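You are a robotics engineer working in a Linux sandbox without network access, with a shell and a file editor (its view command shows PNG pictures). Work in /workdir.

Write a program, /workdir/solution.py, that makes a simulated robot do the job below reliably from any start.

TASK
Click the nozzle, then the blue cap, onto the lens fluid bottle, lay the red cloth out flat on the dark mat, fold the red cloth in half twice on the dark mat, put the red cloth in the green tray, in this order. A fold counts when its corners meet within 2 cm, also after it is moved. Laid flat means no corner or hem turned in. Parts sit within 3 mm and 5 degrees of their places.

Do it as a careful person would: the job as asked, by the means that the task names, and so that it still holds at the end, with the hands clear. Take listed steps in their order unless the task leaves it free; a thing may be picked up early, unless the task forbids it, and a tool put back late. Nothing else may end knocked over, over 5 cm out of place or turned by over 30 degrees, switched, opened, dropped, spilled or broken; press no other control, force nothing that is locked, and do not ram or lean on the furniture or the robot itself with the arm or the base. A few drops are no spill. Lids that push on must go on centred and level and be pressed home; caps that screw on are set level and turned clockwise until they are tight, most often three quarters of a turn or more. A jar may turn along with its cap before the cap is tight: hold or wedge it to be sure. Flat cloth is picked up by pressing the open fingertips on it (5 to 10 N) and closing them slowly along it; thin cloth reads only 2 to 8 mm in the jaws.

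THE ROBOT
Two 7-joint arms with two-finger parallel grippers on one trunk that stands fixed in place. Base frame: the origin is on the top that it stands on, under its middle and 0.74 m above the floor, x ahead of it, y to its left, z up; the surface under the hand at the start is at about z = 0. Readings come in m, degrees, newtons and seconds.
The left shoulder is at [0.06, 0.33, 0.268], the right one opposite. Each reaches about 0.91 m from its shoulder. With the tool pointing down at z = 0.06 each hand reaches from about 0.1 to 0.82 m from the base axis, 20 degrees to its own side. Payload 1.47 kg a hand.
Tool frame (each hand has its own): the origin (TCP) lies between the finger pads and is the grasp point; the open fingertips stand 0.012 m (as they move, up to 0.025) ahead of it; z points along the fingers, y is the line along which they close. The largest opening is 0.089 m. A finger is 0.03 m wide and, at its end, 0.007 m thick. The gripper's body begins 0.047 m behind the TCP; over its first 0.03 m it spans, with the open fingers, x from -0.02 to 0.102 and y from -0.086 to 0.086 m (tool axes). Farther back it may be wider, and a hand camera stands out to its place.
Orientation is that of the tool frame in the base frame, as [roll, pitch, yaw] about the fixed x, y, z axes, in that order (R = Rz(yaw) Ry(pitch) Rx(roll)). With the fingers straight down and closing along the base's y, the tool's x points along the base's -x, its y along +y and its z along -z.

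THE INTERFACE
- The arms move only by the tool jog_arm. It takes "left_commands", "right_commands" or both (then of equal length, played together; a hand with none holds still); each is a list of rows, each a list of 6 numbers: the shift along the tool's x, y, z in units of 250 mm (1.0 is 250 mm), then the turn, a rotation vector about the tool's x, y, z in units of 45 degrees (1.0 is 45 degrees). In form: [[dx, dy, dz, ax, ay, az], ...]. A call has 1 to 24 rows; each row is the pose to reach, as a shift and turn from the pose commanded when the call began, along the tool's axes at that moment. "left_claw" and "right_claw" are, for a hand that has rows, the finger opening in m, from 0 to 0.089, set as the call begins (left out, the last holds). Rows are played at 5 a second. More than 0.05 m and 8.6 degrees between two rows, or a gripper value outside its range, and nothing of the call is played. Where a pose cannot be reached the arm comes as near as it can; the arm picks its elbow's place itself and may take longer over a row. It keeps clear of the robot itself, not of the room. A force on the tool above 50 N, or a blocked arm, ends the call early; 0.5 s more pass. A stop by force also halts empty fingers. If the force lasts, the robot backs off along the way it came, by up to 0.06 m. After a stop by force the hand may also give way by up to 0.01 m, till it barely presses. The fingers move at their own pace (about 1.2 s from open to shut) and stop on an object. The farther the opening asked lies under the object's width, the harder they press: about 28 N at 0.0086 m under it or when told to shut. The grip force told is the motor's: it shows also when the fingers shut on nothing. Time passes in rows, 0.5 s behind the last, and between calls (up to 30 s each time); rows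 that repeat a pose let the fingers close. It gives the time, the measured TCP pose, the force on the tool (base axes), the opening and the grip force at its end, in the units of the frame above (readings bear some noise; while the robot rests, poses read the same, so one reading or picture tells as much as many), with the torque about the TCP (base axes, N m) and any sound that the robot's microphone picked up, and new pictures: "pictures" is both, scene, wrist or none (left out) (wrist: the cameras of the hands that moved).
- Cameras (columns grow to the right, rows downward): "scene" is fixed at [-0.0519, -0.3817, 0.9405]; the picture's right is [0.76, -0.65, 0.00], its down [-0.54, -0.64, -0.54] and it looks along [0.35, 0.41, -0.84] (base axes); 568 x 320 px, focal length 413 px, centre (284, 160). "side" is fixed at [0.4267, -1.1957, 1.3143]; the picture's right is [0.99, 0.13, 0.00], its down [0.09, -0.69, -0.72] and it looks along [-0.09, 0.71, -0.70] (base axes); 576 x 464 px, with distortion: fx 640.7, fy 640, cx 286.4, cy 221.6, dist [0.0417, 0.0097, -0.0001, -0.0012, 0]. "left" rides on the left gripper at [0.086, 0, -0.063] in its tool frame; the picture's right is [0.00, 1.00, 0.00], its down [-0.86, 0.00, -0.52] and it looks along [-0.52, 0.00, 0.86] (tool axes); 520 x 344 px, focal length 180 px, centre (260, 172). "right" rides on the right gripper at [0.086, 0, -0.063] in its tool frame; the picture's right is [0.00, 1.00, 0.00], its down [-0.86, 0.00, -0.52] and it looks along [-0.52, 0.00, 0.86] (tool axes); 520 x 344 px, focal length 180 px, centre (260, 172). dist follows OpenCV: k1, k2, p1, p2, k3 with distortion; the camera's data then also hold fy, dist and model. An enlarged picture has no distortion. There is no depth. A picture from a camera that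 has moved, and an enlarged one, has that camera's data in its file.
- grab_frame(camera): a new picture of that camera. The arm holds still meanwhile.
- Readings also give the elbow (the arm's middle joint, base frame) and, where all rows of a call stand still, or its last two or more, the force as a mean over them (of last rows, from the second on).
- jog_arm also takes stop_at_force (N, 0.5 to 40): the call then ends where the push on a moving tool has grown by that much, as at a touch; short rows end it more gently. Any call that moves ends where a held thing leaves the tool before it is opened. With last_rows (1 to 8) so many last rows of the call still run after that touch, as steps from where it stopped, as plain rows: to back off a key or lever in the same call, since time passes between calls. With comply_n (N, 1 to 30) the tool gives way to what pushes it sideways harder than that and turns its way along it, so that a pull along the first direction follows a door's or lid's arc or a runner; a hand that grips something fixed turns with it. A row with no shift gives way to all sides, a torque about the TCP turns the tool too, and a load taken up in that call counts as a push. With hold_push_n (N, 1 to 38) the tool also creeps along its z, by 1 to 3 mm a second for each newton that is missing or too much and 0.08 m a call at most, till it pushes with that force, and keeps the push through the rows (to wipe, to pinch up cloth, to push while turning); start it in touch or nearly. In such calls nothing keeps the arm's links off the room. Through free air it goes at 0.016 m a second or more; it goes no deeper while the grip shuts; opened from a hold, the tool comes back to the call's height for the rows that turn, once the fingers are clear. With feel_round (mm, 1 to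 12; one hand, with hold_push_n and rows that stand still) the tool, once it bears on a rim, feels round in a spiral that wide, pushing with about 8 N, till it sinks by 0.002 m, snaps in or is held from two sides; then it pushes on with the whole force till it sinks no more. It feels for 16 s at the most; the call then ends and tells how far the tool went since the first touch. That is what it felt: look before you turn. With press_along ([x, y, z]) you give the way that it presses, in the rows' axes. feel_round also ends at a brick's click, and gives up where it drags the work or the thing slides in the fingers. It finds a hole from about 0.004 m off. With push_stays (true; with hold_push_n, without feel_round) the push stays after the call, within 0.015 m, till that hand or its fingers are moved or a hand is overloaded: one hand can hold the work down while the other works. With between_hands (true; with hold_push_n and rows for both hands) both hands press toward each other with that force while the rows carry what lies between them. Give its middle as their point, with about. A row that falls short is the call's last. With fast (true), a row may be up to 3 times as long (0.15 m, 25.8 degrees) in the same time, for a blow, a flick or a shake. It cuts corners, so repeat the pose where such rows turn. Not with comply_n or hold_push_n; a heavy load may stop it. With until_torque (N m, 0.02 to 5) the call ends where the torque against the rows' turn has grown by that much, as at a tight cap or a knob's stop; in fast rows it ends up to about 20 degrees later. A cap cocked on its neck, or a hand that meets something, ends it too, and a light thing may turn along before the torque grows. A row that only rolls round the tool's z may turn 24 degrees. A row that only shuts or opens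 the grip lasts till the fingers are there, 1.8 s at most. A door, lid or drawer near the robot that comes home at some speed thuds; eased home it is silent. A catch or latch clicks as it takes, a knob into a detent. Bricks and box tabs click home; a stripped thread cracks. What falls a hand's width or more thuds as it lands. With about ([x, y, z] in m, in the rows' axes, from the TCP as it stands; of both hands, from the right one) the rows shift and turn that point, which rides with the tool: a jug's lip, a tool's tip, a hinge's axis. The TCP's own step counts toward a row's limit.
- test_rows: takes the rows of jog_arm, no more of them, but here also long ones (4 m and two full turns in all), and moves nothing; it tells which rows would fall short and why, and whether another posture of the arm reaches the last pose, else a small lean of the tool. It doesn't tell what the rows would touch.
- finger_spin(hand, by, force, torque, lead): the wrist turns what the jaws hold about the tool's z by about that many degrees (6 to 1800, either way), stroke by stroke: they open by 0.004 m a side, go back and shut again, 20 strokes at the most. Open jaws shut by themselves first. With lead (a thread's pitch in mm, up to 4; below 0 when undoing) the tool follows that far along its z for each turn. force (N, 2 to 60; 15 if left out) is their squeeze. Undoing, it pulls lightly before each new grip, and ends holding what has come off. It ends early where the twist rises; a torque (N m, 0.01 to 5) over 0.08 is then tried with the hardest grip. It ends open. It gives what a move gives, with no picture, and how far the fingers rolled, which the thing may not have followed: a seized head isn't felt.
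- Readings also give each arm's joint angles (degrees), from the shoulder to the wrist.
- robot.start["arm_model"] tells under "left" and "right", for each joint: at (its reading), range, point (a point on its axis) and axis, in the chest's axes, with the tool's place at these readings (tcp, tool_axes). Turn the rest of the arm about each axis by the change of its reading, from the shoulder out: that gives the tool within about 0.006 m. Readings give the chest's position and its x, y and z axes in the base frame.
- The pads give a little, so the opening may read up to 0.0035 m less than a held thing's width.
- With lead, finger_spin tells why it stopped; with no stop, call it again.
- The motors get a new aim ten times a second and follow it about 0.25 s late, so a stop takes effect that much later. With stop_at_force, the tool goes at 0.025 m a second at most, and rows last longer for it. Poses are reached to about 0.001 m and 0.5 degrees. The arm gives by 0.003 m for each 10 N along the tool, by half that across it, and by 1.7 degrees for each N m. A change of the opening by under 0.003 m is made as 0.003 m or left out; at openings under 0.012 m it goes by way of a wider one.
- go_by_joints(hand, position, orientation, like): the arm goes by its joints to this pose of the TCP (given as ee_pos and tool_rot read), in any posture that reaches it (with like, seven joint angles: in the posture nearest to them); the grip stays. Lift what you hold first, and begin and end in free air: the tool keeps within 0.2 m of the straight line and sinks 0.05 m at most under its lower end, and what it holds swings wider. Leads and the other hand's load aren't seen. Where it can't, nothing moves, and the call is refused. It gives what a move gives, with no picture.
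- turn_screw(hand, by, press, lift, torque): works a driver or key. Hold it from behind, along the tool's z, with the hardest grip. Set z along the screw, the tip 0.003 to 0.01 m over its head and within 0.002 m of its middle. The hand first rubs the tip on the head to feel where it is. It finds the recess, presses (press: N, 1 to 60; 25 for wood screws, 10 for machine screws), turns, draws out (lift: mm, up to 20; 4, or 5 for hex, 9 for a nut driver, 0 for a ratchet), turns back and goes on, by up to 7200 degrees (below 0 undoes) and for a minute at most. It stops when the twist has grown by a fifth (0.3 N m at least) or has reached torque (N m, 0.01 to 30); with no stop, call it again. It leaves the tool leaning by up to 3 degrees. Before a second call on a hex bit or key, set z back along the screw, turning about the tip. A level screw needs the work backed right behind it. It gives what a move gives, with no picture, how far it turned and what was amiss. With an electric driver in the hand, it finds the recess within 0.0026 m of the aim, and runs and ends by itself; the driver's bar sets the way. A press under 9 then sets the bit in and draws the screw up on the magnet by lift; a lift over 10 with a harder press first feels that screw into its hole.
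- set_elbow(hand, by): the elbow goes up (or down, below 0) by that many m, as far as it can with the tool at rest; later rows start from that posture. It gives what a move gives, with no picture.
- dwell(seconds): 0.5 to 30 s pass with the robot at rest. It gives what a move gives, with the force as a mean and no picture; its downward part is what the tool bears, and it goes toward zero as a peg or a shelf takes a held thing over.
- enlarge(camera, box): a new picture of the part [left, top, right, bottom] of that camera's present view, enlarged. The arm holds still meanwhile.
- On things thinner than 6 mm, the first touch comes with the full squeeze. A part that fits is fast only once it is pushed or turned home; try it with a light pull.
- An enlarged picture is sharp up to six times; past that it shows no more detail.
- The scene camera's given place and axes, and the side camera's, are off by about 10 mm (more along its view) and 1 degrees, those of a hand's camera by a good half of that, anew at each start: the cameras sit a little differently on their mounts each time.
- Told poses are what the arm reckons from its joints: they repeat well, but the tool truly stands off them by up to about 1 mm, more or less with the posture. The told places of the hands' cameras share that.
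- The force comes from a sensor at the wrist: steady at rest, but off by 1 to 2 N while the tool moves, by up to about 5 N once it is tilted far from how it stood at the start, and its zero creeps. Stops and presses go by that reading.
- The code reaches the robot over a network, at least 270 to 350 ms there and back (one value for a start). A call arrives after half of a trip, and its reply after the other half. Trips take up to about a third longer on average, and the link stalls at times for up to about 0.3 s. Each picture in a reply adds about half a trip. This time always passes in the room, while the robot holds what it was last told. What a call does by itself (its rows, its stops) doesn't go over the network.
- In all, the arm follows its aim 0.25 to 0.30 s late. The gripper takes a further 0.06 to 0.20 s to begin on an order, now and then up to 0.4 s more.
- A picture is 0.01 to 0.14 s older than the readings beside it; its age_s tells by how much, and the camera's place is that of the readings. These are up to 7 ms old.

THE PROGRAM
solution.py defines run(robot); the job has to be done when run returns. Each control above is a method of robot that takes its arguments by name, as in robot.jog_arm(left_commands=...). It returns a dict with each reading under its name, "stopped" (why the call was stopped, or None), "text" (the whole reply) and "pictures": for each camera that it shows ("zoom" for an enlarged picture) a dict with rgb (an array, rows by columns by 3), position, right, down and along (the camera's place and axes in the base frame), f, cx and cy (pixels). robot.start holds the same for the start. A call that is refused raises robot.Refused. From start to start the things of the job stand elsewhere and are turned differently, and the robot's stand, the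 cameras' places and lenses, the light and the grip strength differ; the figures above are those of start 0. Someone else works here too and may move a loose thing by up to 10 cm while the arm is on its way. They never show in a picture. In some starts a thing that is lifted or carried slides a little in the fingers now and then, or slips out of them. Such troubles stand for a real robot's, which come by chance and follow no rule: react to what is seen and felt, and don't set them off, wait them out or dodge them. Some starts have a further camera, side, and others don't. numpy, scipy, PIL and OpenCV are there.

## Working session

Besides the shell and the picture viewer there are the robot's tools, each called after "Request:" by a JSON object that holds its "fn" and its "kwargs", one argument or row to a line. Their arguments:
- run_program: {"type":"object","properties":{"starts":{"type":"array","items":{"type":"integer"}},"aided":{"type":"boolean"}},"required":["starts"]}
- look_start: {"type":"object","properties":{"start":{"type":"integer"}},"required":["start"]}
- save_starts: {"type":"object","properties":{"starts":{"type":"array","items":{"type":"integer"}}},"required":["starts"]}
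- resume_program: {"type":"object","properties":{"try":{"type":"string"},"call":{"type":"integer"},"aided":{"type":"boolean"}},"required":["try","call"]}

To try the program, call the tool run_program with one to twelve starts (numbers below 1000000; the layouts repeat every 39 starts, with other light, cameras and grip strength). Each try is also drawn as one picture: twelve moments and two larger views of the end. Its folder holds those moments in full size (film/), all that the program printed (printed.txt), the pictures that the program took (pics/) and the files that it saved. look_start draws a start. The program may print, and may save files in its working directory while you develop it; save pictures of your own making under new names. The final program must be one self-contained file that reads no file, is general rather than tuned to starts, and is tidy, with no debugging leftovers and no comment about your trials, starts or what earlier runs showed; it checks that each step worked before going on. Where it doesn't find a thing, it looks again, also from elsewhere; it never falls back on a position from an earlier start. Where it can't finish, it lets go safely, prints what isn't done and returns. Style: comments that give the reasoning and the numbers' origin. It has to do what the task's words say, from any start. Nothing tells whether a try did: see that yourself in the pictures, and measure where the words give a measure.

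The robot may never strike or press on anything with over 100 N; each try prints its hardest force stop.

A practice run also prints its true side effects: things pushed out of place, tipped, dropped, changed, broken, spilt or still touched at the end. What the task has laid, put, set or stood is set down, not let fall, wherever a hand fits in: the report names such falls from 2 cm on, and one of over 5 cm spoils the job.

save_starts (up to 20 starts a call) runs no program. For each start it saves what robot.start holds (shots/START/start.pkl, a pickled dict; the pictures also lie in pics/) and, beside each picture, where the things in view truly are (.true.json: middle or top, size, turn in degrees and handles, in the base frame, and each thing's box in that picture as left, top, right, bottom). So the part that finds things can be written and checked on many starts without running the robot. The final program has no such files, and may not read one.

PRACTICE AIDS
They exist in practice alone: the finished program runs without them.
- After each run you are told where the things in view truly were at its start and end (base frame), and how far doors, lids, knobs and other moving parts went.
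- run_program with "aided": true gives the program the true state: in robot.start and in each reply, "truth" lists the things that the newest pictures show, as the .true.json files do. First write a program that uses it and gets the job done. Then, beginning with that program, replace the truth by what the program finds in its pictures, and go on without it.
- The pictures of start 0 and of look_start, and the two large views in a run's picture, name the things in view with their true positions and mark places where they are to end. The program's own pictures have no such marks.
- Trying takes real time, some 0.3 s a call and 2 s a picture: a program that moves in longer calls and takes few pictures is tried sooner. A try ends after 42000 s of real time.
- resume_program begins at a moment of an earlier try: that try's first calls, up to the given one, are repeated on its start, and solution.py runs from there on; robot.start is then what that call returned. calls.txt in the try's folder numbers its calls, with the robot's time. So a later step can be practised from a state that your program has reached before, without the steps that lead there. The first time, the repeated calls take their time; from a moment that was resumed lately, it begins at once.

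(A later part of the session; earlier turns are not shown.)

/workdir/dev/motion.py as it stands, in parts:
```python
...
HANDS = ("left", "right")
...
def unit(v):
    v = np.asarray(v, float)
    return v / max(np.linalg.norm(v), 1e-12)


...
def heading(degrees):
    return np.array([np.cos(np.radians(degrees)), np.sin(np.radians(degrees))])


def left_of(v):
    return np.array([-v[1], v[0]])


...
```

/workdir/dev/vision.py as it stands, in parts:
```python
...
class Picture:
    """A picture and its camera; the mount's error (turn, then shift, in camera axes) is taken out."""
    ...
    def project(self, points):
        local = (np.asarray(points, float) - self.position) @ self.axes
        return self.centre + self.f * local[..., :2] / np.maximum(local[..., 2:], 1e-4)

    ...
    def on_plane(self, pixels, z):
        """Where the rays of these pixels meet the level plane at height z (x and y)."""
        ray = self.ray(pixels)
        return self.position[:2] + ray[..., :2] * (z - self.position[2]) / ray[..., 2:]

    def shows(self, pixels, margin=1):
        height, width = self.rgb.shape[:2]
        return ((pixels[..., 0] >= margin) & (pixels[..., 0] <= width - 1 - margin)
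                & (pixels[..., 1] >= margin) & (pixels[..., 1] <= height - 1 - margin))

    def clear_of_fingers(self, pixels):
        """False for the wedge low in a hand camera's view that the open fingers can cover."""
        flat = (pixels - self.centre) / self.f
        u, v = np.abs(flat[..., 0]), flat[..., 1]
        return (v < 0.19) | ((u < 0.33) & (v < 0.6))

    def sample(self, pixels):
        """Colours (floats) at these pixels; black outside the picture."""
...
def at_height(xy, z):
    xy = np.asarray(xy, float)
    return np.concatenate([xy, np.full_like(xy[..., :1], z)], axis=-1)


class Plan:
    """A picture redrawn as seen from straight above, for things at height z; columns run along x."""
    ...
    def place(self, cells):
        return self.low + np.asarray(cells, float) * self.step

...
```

View /workdir/views/s.png

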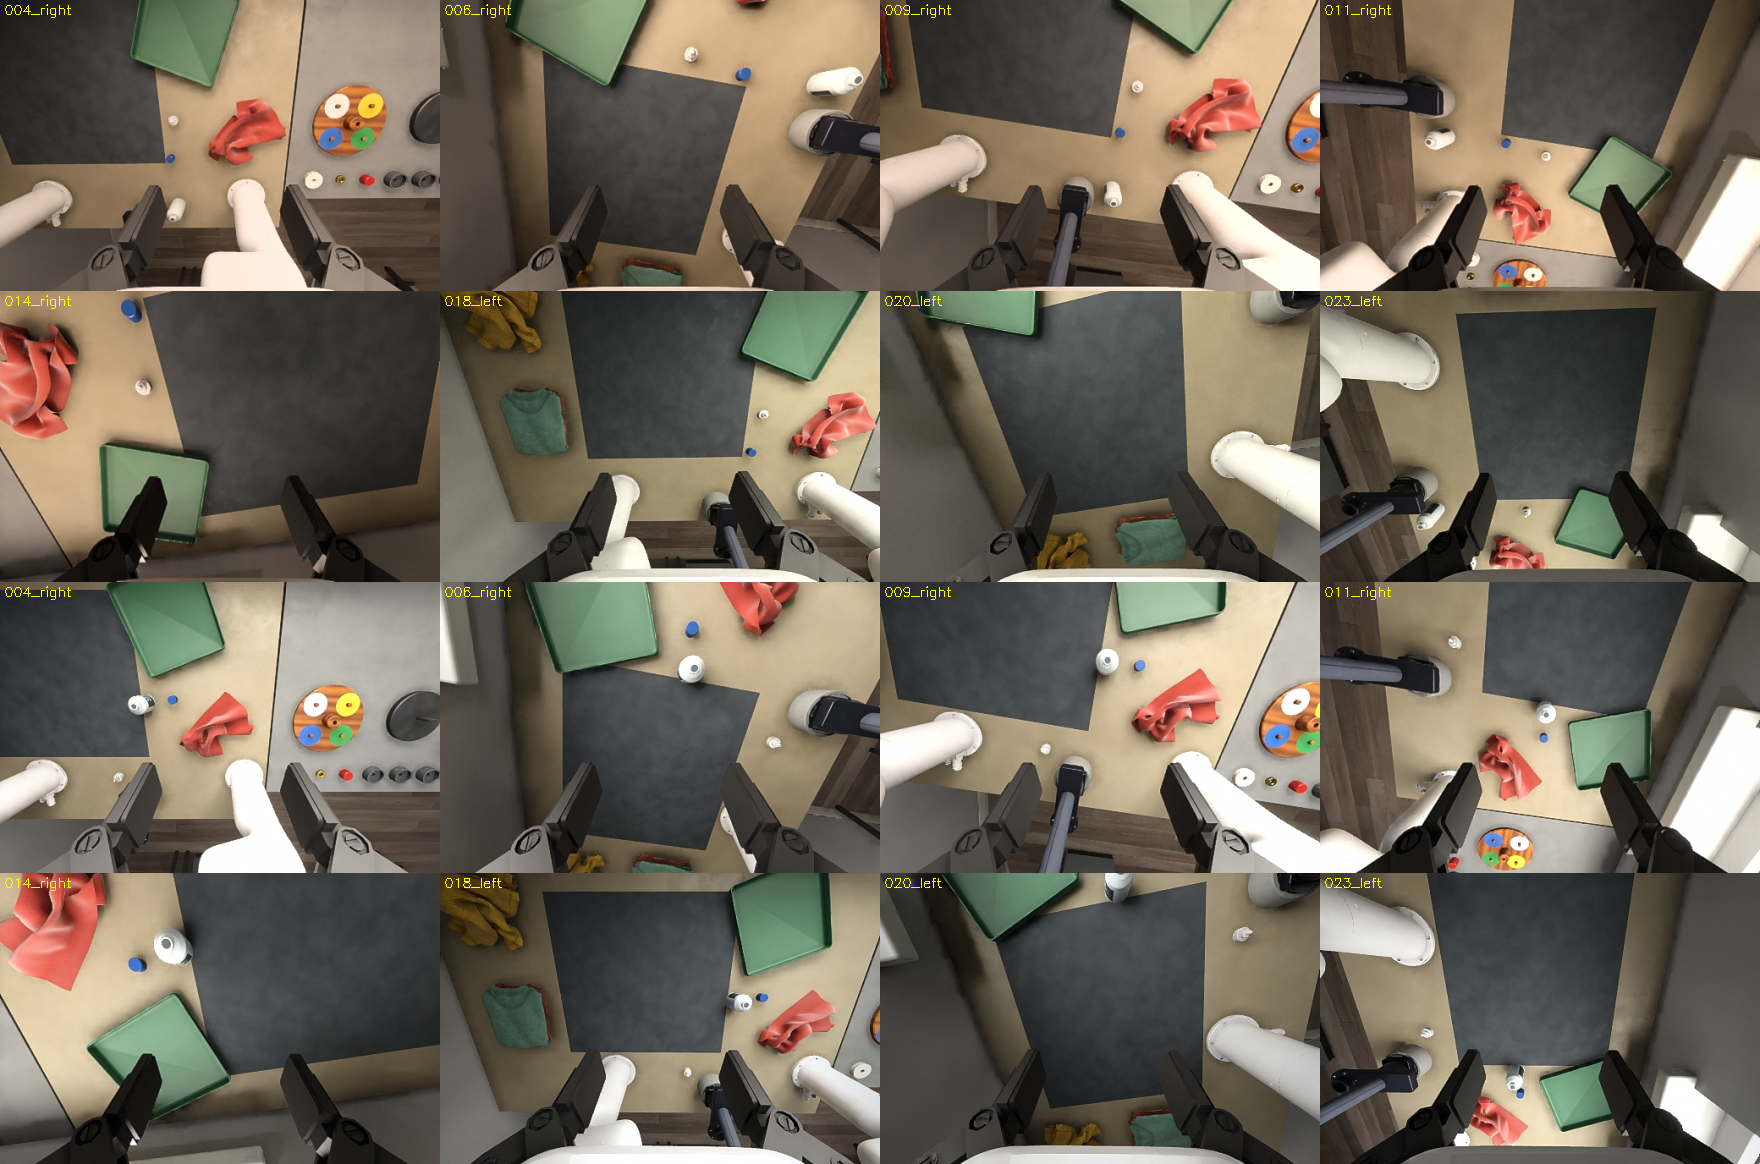

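```bash
cd /workdir; cat >> dev/vision.py <<'E'


class Rectangle:
    """A rectangle on the table: its middle, the azimuth of its first axis and its two sizes."""

    def __init__(self, middle, yaw, size):
        self.middle, self.yaw, self.size = np.array(middle, float), float(yaw), np.array(size, float)
        self.axes = np.array([heading(yaw), heading(yaw + 90)])

    @staticmethod
    def around(points):
        middle, size, yaw = cv2.minAreaRect((np.asarray(points) * 1000).astype(np.float32))
        quarter_turns = round(yaw / 90)
        return Rectangle(np.array(middle) / 1000, yaw - 90 * quarter_turns,
                         np.roll(size, quarter_turns) / 1000)

    def corners(self):
        """Counterclockwise."""
        return self.middle + np.array([[1, 1], [-1, 1], [-1, -1], [1, -1]]) * self.size / 2 @ self.axes

    def outside(self, xy):
        """How far a point lies outside (below 0: inside)."""
        over = np.abs((np.asarray(xy) - self.middle) @ self.axes.T) - self.size / 2
        return np.linalg.norm(np.maximum(over, 0), axis=-1) + np.minimum(over.max(axis=-1), 0)


def warmth(rgb):
    """Red against blue, free of brightness: about 0.1 on the wooden table, below 0 on the mat."""
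    return (rgb[..., 0] - rgb[..., 2]) / (rgb.sum(axis=-1) + 10)


def greenness(rgb):
    return (rgb[..., 1] - np.maximum(rgb[..., 0], rgb[..., 2])) / (rgb.sum(axis=-1) + 10)


def redness(rgb):
    return (rgb[..., 0] - np.maximum(rgb[..., 1], rgb[..., 2])) / (rgb.sum(axis=-1) + 10)


def disc(radius):
    return cv2.getStructuringElement(cv2.MORPH_ELLIPSE, (2 * radius + 1, 2 * radius + 1))


def blobs(mask):
    """The connected parts of a mask, the largest first."""
    count, labels, stats, _ = cv2.connectedComponentsWithStats(mask.astype(np.uint8), connectivity=4)
    for label in 1 + np.argsort(-stats[1:, cv2.CC_STAT_AREA]):
        yield labels == label


def outline(mask):
    contours, _ = cv2.findContours(mask.astype(np.uint8), cv2.RETR_EXTERNAL, cv2.CHAIN_APPROX_NONE)
    return max(contours, key=len)[:, 0].astype(float)


def find_mat(pictures):
    """The mat, roughly: the largest patch in front of the robot that is both dark and cool."""
    plans = [Plan(picture, (0.05, -0.35), (0.75, 0.65), 0.004) for picture in pictures]
    votes = np.zeros(plans[0].seen.shape)
    for plan in plans:
        rgb = cv2.GaussianBlur(plan.rgb, (0, 0), 1)
        plain = plan.seen & (greenness(rgb) < 0.05) & (redness(rgb) < 0.15)
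        level = np.clip(128 + 500 * warmth(rgb), 0, 255).astype(np.uint8)
        cool = level <= cv2.threshold(level[plain], 0, 255, cv2.THRESH_OTSU)[0]
        dark = rgb.mean(axis=-1) < 1.8 * np.median(rgb.mean(axis=-1)[plain & cool])
        votes += np.where(plain & cool & dark, 1, -1) * plan.seen
    patch = next(blobs(cv2.morphologyEx((votes > 0).astype(np.uint8), cv2.MORPH_OPEN, disc(5))), None)
    if patch is None or patch.sum() * 0.004 ** 2 < 0.08:
        return None
    return Rectangle.around(plans[0].place(outline(patch)))


def mat_edge_pixels(picture, mat, reach):
    """Pixels on the mat's four edges, searched up to `reach` to either side of where they should be."""
    corners, pixels, sides = mat.corners(), [], []
    offsets = np.arange(-reach - 0.008, reach + 0.008, 0.0005)
    for side in range(4):
        a, b = corners[side], corners[(side + 1) % 4]
        outward = -left_of(unit(b - a))
        for share in np.linspace(0.04, 0.96, 36):
            line = picture.project(at_height(a + (b - a) * share + offsets[:, None] * outward, 0.0))
            if not np.all(picture.shows(line, 3) & picture.clear_of_fingers(line)):
                continue
            rgb = picture.sample(line)
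            inner, outer = rgb[:8].mean(axis=0), rgb[-8:].mean(axis=0)
            if not 0.08 < warmth(outer) - warmth(inner) < 0.3 or outer.sum() < 1.15 * inner.sum():
                continue
            # The edge is where the colour has gone half the way from the mat's to the table's.
            part = (rgb - inner) @ (outer - inner) / np.sum((outer - inner) ** 2)
            k = int(np.argmax(part > 0.5))
            if np.abs(rgb - inner - part[:, None] * (outer - inner)).max() > 0.2 * np.linalg.norm(outer - inner) \
                    or part[k:].min() < 0.45 or k == 0:
                continue
            pixels.append(line[k - 1] + (line[k] - line[k - 1]) * (0.5 - part[k - 1]) / (part[k] - part[k - 1]))
            sides.append(side)
    return np.reshape(pixels, (-1, 2)), np.array(sides, int)


def calibrate(views, mat):
    """Fit both hand cameras' mount errors, and the mat, to the mat's edges in (hand, picture) views.

    Seen with the wrist turned different ways, the edges only agree when the mounts are right.
    """
    def unpack(x):
        return {"left": x[:6], "right": x[6:12]}, Rectangle(x[12:14], np.degrees(x[14]), x[15:17])

    def residuals(x, edges):
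        mounts, rectangle = unpack(x)
        # The mounts are told to be good to some 0.6 degrees and 6 mm.
        parts = [x[:12] / np.tile([0.01, 0.01, 0.01, 0.006, 0.006, 0.006], 2)]
        for (hand, data), (pixels, sides) in zip(views, edges):
            ends = Picture(data, mounts[hand]).project(at_height(rectangle.corners(), 0.0))
            along = np.roll(ends, -1, axis=0) - ends
            across = along[:, ::-1] * [1, -1] / np.linalg.norm(along, axis=1, keepdims=True)
            parts.append(np.sum((pixels - ends[sides]) * across[sides], axis=1) / 0.4)
        return np.concatenate(parts)

    x = np.concatenate([np.zeros(12), mat.middle, [np.radians(mat.yaw)], mat.size])
    for reach in (0.025, 0.008, 0.003):
        mounts, mat = unpack(x)
        edges = [mat_edge_pixels(Picture(data, mounts[hand]), mat, reach) for hand, data in views]
        fit = optimize.least_squares(residuals, x, args=(edges,), loss="soft_l1", x_scale=0.01)
        x = fit.x
    mounts, mat = unpack(x)
    return mounts, mat, float(np.median(np.abs(fit.fun[12:])) * 0.4), [len(sides) for _, sides in edges]
E
cat > tools/ld.py <<'E'
import sys,glob,pickle,time,os
def load(*parts):
    g={}
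    for p in parts: exec(compile(open(f'/workdir/dev/{p}.py').read(),p,'exec'),g)
    g['np'].set_printoptions(precision=4,suppress=True,linewidth=200)
    return g
def runs(pre): return sorted(glob.glob(f'/workdir/runs/{pre}*'),key=lambda d:(d.split('/')[-1][:3],len(d),d))
E
cat > tools/t_cal.py <<'E'
from ld import *
globals().update(load('motion','vision'))
for d in runs('008'):
    S=pickle.load(open(d+'/survey.pkl','rb')); t=time.time()
    mat=find_mat([Picture(p) for h,p in S['pics']])
    mounts,m,res,n=calibrate(S['pics'],mat)
    print(d[-7:],'rough',(mat.middle-S['truth']['dark mat']['top'][:2])*1e3,mat.size,round(mat.yaw,1),'fine',((m.middle-S['truth']['dark mat']['top'][:2])*1e3).round(1),m.size,round(m.yaw,2),round(res,2),n,round(time.time()-t,1))
    print('    ',*[(np.degrees(v[:3]).round(2),(v[3:]*1e3).round(1)) for v in mounts.values()])
    C=S['truth']['blue dropper cap']['centre']; out=[]
    for h,p in S['pics']:
        pic=Picture(p,mounts[h]); rgb=pic.rgb.astype(float); b=(rgb[...,2]-np.maximum(rgb[...,0],rgb[...,1]))/(rgb.sum(-1)+10)
        u=pic.project(C); v,uu=np.nonzero(b>0.1); k=np.hypot(uu-u[0],v-u[1])<15
        if k.sum()>10: out.append(((pic.on_plane([uu[k].mean(),v[k].mean()],0.011)-C[:2])*1e3).round(1))
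    print('    cap',*out)
E
cd tools; python3 t_cal.py
```

```text
_start5 rough [-1.0001  2.    ] [0.444 0.496] -0.0 fine [-0.8  0.4] [0.4495 0.4997] -0.09 0.09 [55, 55, 72, 62, 33, 89, 70, 107] 0.6
     (array([-0.41, -0.38,  0.15]), array([ 2.6,  1.2, -1.4])) (array([ 0.41, -0.26,  0.53]), array([5. , 0.7, 4.8]))
    cap [-0.4  0.8] [-1.2  0.3] [-1.3  0.2] [-1.2 -0. ]
_start6 rough [1.0544 0.3031] [0.4439 0.4955] -0.7 fine [ 0.5 -0.6] [0.4525 0.5024] 0.22 0.16 [73, 86, 75, 82, 62, 94, 76, 99] 0.7
     (array([-0.07,  0.68, -0.69]), array([-3.5,  1.5, -2. ])) (array([ 0.04,  0.68, -1.17]), array([2.4, 1.6, 0.8]))
    cap [-0.1 -0.9] [1.1 3.8] [ 1.9 -3. ] [ 2.5 -2.9] [ 1.4 -3.2] [ 0.8 -3.6] [ 0.8 -4. ]
start13 rough [3. 2.] [0.448 0.5  ] 0.0 fine [-0.6 -0.7] [0.4486 0.4986] 0.61 0.15 [24, 49, 66, 61, 25, 93, 74, 71] 0.7
     (array([-0.22,  0.66, -0.46]), array([-5.3,  4.6, 16.6])) (array([-0.48,  0.22, -0.47]), array([ 1.5, -5.2,  0.1]))
    cap [ 0.5 -2.5] [ 5.5 -1.2] [ 2.1 -1.6] [ 3.3 -2.1] [ 2.9 -2.5]
start15 rough [-1. -0.] [0.448 0.496] 0.0 fine [ 1. -1.] [0.4497 0.4994] 0.18 0.12 [30, 68, 75, 74, 57, 109, 76, 93] 0.6
     (array([-0.21,  0.19, -0.81]), array([-1.6,  2.3, -3.9])) (array([-0.34,  0.25, -0.61]), array([-0.5, -7.1,  2.6]))
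    cap [ 0.6 -2. ] [ 0.9 -2.3] [ 0.4 -2. ] [ 1.  -2.1] [ 4.7 -7.1]
start20 rough [-1.  0.] [0.44  0.488] 0.0 fine [-0.3 -0.3] [0.4491 0.4994] 0.48 0.12 [17, 43, 55, 56, 21, 111, 87, 72] 0.7
     (array([-0.17,  0.66, -0.15]), array([ -1.3,   5.2, -11.5])) (array([ 0.1 ,  0.38, -0.21]), array([ 4.5, -0.9,  7.8]))
    cap [-0.2 -0.7] [ 1.8 -1.6] [ 2.2 -0.5] [ 2.5 -0.7] [ 2.3 -1.6] [ 1.8 -1.3] [ 2.2 -2.1]
start21 rough [-1. -4.] [0.452 0.492] 0.0 fine [-1.5  0.7] [0.4491 0.4993] -0.1 0.11 [60, 62, 75, 73, 45, 92, 79, 112] 0.6
     (array([-0.02, -1.02,  0.94]), array([-6.3, -2.4, -7.4])) (array([ 0.45, -0.57,  0.5 ]), array([-1.1, -3.8, -6.9]))
    cap [-2.   1.4] [-2.8  0.7] [-2.6  0.4] [-2.6  0.5] [-2.   0.9] [-2.   0.1]
start25 rough [-1. -4.] [0.44  0.488] 0.0 fine [-1.4  0.4] [0.4497 0.4999] 0.28 0.11 [18, 44, 59, 55, 19, 108, 83, 68] 0.6
     (array([-0.29, -0.21, -0.55]), array([-1.7,  0.3, -6.4])) (array([ 0.02,  0.  , -0.3 ]), array([-0.6, -1.1, -0.8]))
    cap [-1.4  0.6] [-0.3 -1.3] [0.2 0.4] [ 0.  -0.7] [-0.3 -1.3] [ 0.4 -0.8] [ 0.7 -2.6]
start30 rough [-1.0001 -2.    ] [0.436 0.492] 0.0 fine [0.8 0.2] [0.4504 0.5   ] -0.33 0.13 [50, 73, 63, 69, 54, 88, 81, 94] 0.6
     (array([ 0.23, -0.02,  0.06]), array([-0. ,  2.1, -4.8])) (array([ 0.22,  0.56, -0.23]), array([6.4, 1. , 6.6]))
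    cap [0.5 1.5] [-1.1  1.6] [-1.3  1.1] [-1.2  1. ] [0.4 3. ] [2.4 5.2] [-1.3  1.3]
```

```bash
cd /workdir/tools; cat > t_cal2.py <<'E'
from ld import *
globals().update(load('motion','vision'))
# with the true mat fixed: fit mount (+ optional f, cx, cy) and report the per-view residual
for d in runs('008'):
    S=pickle.load(open(d+'/survey.pkl','rb'))
    mat=find_mat([Picture(p) for h,p in S['pics']])
    mounts,m,res,n=calibrate(S['pics'],mat)
    T=Rectangle(S['truth']['dark mat']['top'][:2],0,(0.45,0.5))
    for hand in HANDS:
        V=[(p,mat_edge_pixels(Picture(p,mounts[h]),m,0.003)) for h,p in S['pics'] if h==hand]
        def rs(x,lens):
            out=[]
            for p,(px,sd) in V:
                q=dict(p); 
                if lens: q['f']=p['f']*(1+x[6]); q['cx']=p['cx']+x[7]*180; q['cy']=p['cy']+x[8]*180
                e=Picture(q,x[:6]).project(at_height(T.corners(),0.)); al=np.roll(e,-1,0)-e; ac=al[:,::-1]*[1,-1]/np.linalg.norm(al,axis=1,keepdims=True)
                out.append(np.sum((px-e[sd])*ac[sd],1))
            return out
        o=[]
        for lens in (0,1):
            f=optimize.least_squares(lambda x:np.concatenate(rs(x,lens)+[x[6:]*1e-3]),np.r_[mounts[hand],0,0,0],loss='soft_l1',f_scale=0.3,x_scale=0.01)
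            o+=[np.array([np.median(np.abs(r)) for r in rs(f.x,lens)]).round(2),(f.x[6:]*[100,180,180]).round(1) if lens else (f.x[3:6]*1e3).round(1)]
        print(d[-7:],hand,*o)
E
python3 t_cal2.py
```

```text
_start5 left [0.14 0.28 0.17] [ 1.   1.5 -1.3] [0.08 0.21 0.19] [-0.4 -1.8  0.7]
_start5 right [0.23 0.42 0.18 0.24 0.57] [4.5 0.6 4.3] [0.14 0.37 0.19 0.15 0.12] [ 0.3 -2.4 -1.9]
_start6 left [0.09 0.09 0.12] [-2.6  1.2 -0. ] [0.07 0.08 0.09] [-0.9 -1.1  0.1]
_start6 right [0.2  0.3  0.24 0.25 1.08] [3.  1.4 2.2] [0.17 0.27 0.45 0.15 0.16] [-1.   4.2  2.8]
start13 left [0.13 0.16 0.18] [-1.9  5.1 15.6] [0.1  0.14 0.2 ] [-1.3  1.3  0.3]
start13 right [0.34 0.31 0.3  0.27 0.14] [ 2.9 -3.1  0.3] [0.13 0.29 0.23 0.3  0.13] [-2.3  0.6 -1. ]
start15 left [0.24 0.34 0.27] [ 2.4 -1.  -5.3] [0.18 0.19 0.2 ] [ 1.4  2.2 -0.7]
start15 right [0.17 0.56 0.27 0.71 0.74] [ 0.5 -6.   2.1] [0.32 0.43 0.25 0.27 0.13] [-0.6  3.8  2.5]
start20 left [0.08 0.11 0.1 ] [  0.1   5.7 -12.1] [0.09 0.1  0.12] [-0.2 -0.4  0.5]
start20 right [0.19 0.34 0.25 0.19 0.39] [5.9 1.6 8.1] [0.16 0.29 0.19 0.22 0.19] [-1.8  1.4 -0.5]
start21 left [0.22 0.56 0.38] [-9.6  0.1 -7.3] [0.15 0.26 0.47] [-0.2 -2.5  2.6]
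start21 right [0.33 0.7  0.21 0.39 0.49] [-2.1 -4.4 -8.2] [0.22 0.63 0.25 0.19 0.19] [ 0.4 -3.8 -2.5]
start25 left [0.11 0.4  0.42] [-2.2  1.1 -6.9] [0.07 0.23 0.55] [-1.2 -2.5 -0.5]
start25 right [0.09 0.08 0.16 0.1  0.12] [-1.1 -1.3 -1.3] [0.12 0.06 0.2  0.1  0.05] [ 0.1 -0.7 -0.5]
start30 left [0.18 0.44 0.49] [-0.1  1.1 -4.6] [0.1 0.2 0.3] [-0.5  1.9 -1.9]
start30 right [0.12 0.16 0.12 0.12 0.3 ] [5.9 0.5 7. ] [0.12 0.17 0.16 0.1  0.22] [ 0.7 -1.2 -0.9]
```

```bash
cd /workdir; ls; ls dev tools runs; cat dev/motion.py
```

```text
dev
pics
runs
shots
solution.py
start0
tools
views
dev:
devtools.py
e1.py
e2.py
e3.py
e4.py
lib0.py
motion.py
vision.py
x1.py
x2.py

runs:
003_start0
004_start0
005_start0
006_start1
006_start2
006_start3
006_start4
006_start5
006_start6
007_start1
007_start2
007_start3
007_start4
007_start5
007_start6
007_start7
007_start9
008_start13
008_start15
008_start20
008_start21
008_start25
008_start30
008_start5
008_start6

tools:
ld.py
mont.py
sheet.py
t_cal.py
t_cal2.py
top.py
vs.py
import cv2
import numpy as np
from scipy import ndimage, optimize
from scipy.spatial.transform import Rotation

HANDS = ("left", "right")
OTHER = {"left": "right", "right": "left"}
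SHOULDER = {"left": np.array([0.06, 0.33, 0.268]), "right": np.array([0.06, -0.33, 0.268])}
ROW_TIME = 0.2      # rows are played at 5 a second
MAX_ROWS = 24       # rows in one call
OPEN = 0.089        # largest opening of the jaws


class Failed(Exception):
    """A step did not work; the message says which."""


def unit(v):
    v = np.asarray(v, float)
    return v / max(np.linalg.norm(v), 1e-12)


def dist(a, b):
    return float(np.linalg.norm(np.subtract(a, b)))


def azimuth(v):
    return float(np.degrees(np.arctan2(v[1], v[0])))


def heading(degrees):
    return np.array([np.cos(np.radians(degrees)), np.sin(np.radians(degrees))])


def left_of(v):
    return np.array([-v[1], v[0]])


def wrap(degrees, period=360.0):
    return (degrees + period / 2) % period - period / 2


class Pose:
    """A pose of the tool: the TCP, the azimuth of the camera's side (yaw), and a lean.

    The yaw is not wrapped, so it also says which way round the wrist has to turn. The lean is a
    level vector, in degrees, toward which the fingers point away from straight down.
    """

    def __init__(self, xy, z, yaw, lean=(0.0, 0.0)):
        self.p = np.array([xy[0], xy[1], z], float)
        self.yaw = float(yaw)
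        self.lean = np.array(lean, float)

    @property
    def xy(self):
        return self.p[:2]

    @property
    def z(self):
        return self.p[2]

    @property
    def R(self):
        tip = Rotation.from_rotvec([self.lean[1], -self.lean[0], 0.0], degrees=True)
        return (tip * Rotation.from_euler("xyz", [180, 0, self.yaw], degrees=True)).as_matrix()

    @staticmethod
    def from_matrix(p, R, yaw_near):
        lean = unit(R[:2, 2]) * np.degrees(np.arccos(np.clip(-R[2, 2], -1, 1)))
        upright = Rotation.from_rotvec([-lean[1], lean[0], 0.0], degrees=True).as_matrix() @ R
        return Pose(p, p[2], yaw_near + wrap(azimuth(upright[:, 0]) - yaw_near), lean)

    def but(self, xy=None, z=None, yaw=None, lean=None):
        return Pose(self.xy if xy is None else xy, self.z if z is None else z,
                    self.yaw if yaw is None else yaw, self.lean if lean is None else lean)

    def toward(self, other, t):
        p = self.p + (other.p - self.p) * t
        return Pose(p, p[2], self.yaw + (other.yaw - self.yaw) * t,
                    self.lean + (other.lean - self.lean) * t)


def arm_azimuth(hand, xy):
    return azimuth(np.asarray(xy)[:2] - SHOULDER[hand][:2])


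def arm_radius(hand, xy):
    return dist(np.asarray(xy)[:2], SHOULDER[hand][:2])


def wrist_yaw(hand, xy, yaw, period=360.0):
    """The equal of this yaw that leaves the last joint nearest the middle of its range."""
    middle = arm_azimuth(hand, xy)
    return middle + wrap(yaw - middle, period)


def stretch(hand, pose):
    """Distance from shoulder to wrist centre (arm model: 0.247 m up the tool, 0.076 m inward)."""
    along = pose.R[:, 2]
    flange = pose.p - 0.247 * along - SHOULDER[hand]
    return float(np.linalg.norm(flange - 0.076 * unit(flange - along * (flange @ along))))


def within_reach(hand, pose):
    """The pose, leant outward as far as the arm needs (it spans 0.649 m; 0.62 leaves some bend)."""
    outward = heading(arm_azimuth(hand, pose.xy))
    for lean in range(0, 70, 2):
        leant = pose.but(lean=pose.lean + outward * lean)
        if stretch(hand, leant) < 0.62:
            break
    return leant


class Arms:
    """The robot's two arms, moved in base coordinates."""

    def __init__(self, robot):
        self.robot = robot
        self.reading = robot.start
        self.aim = {hand: self.measured(hand) for hand in HANDS}

    def note(self, reply):
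        if "left_ee_pos" in reply:
            self.reading = reply
        return reply

    def measured(self, hand):
        p = np.array(self.reading[hand + "_ee_pos"], float)
        R = Rotation.from_euler("xyz", self.reading[hand + "_tool_rot"], degrees=True).as_matrix()
        # The last joint tells which turn the wrist is on; the two arms are mirror images.
        joint = self.reading[hand + "_joint angles"][6]
        return Pose.from_matrix(p, R, arm_azimuth(hand, p) + (joint if hand == "left" else -joint))

    def opening(self, hand):
        return self.reading[hand + "_grip_width"]

    def force(self, hand):
        return np.array(self.reading[hand + "_contact_force"], float)

    def rows(self, hand, poses):
        p, R = self.aim[hand].p, self.aim[hand].R
        return [[*map(float, R.T @ (pose.p - p) / 0.25),
                 *map(float, Rotation.from_matrix(R.T @ pose.R).as_rotvec(degrees=True) / 45)]
                for pose in poses]

    def play(self, paths, claw=None, **options):
        """Play equally long lists of poses, one a row. True if they were all reached."""
        for first in range(0, len(next(iter(paths.values()))), MAX_ROWS):
            call = dict(options)
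            for hand, path in paths.items():
                call[hand + "_commands"] = self.rows(hand, path[first:first + MAX_ROWS])
                if claw is not None and first == 0:
                    call[hand + "_claw"] = float(claw[hand] if isinstance(claw, dict) else claw)
            reply = self.note(self.robot.jog_arm(**call))
            cut = bool(reply["stopped"]) or "out of reach" in reply["text"]
            for hand, path in paths.items():
                last = path[first:first + MAX_ROWS][-1]
                self.aim[hand] = self.measured(hand) if cut or "hold_push_n" in options else last
            if cut:
                return False
        return True

    def move(self, goals, speed=0.22, turn=40.0, rest=0, **options):
        """Go through poses (a pose or a list for each hand) in straight lines, the hands in step."""
        goals = {hand: goal if isinstance(goal, list) else [goal] for hand, goal in goals.items()}
        paths = {hand: [self.aim[hand]] for hand in goals}
        for leg in zip(*goals.values()):
            starts = [path[-1] for path in paths.values()]
            seconds = max(max(dist(a.p, b.p) / speed, (abs(a.yaw - b.yaw) + dist(a.lean, b.lean)) / turn)
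                          for a, b in zip(starts, leg))
            count = max(1, int(np.ceil(seconds / ROW_TIME)))
            for path, a, b in zip(paths.values(), starts, leg):
                path += [a.toward(b, step / count) for step in range(1, count + 1)]
        return self.play({hand: path[1:] + path[-1:] * rest for hand, path in paths.items()}, **options)

    def stay(self, hands, rows=1, **options):
        return self.play({hand: [self.aim[hand]] * rows for hand in hands}, **options)
```

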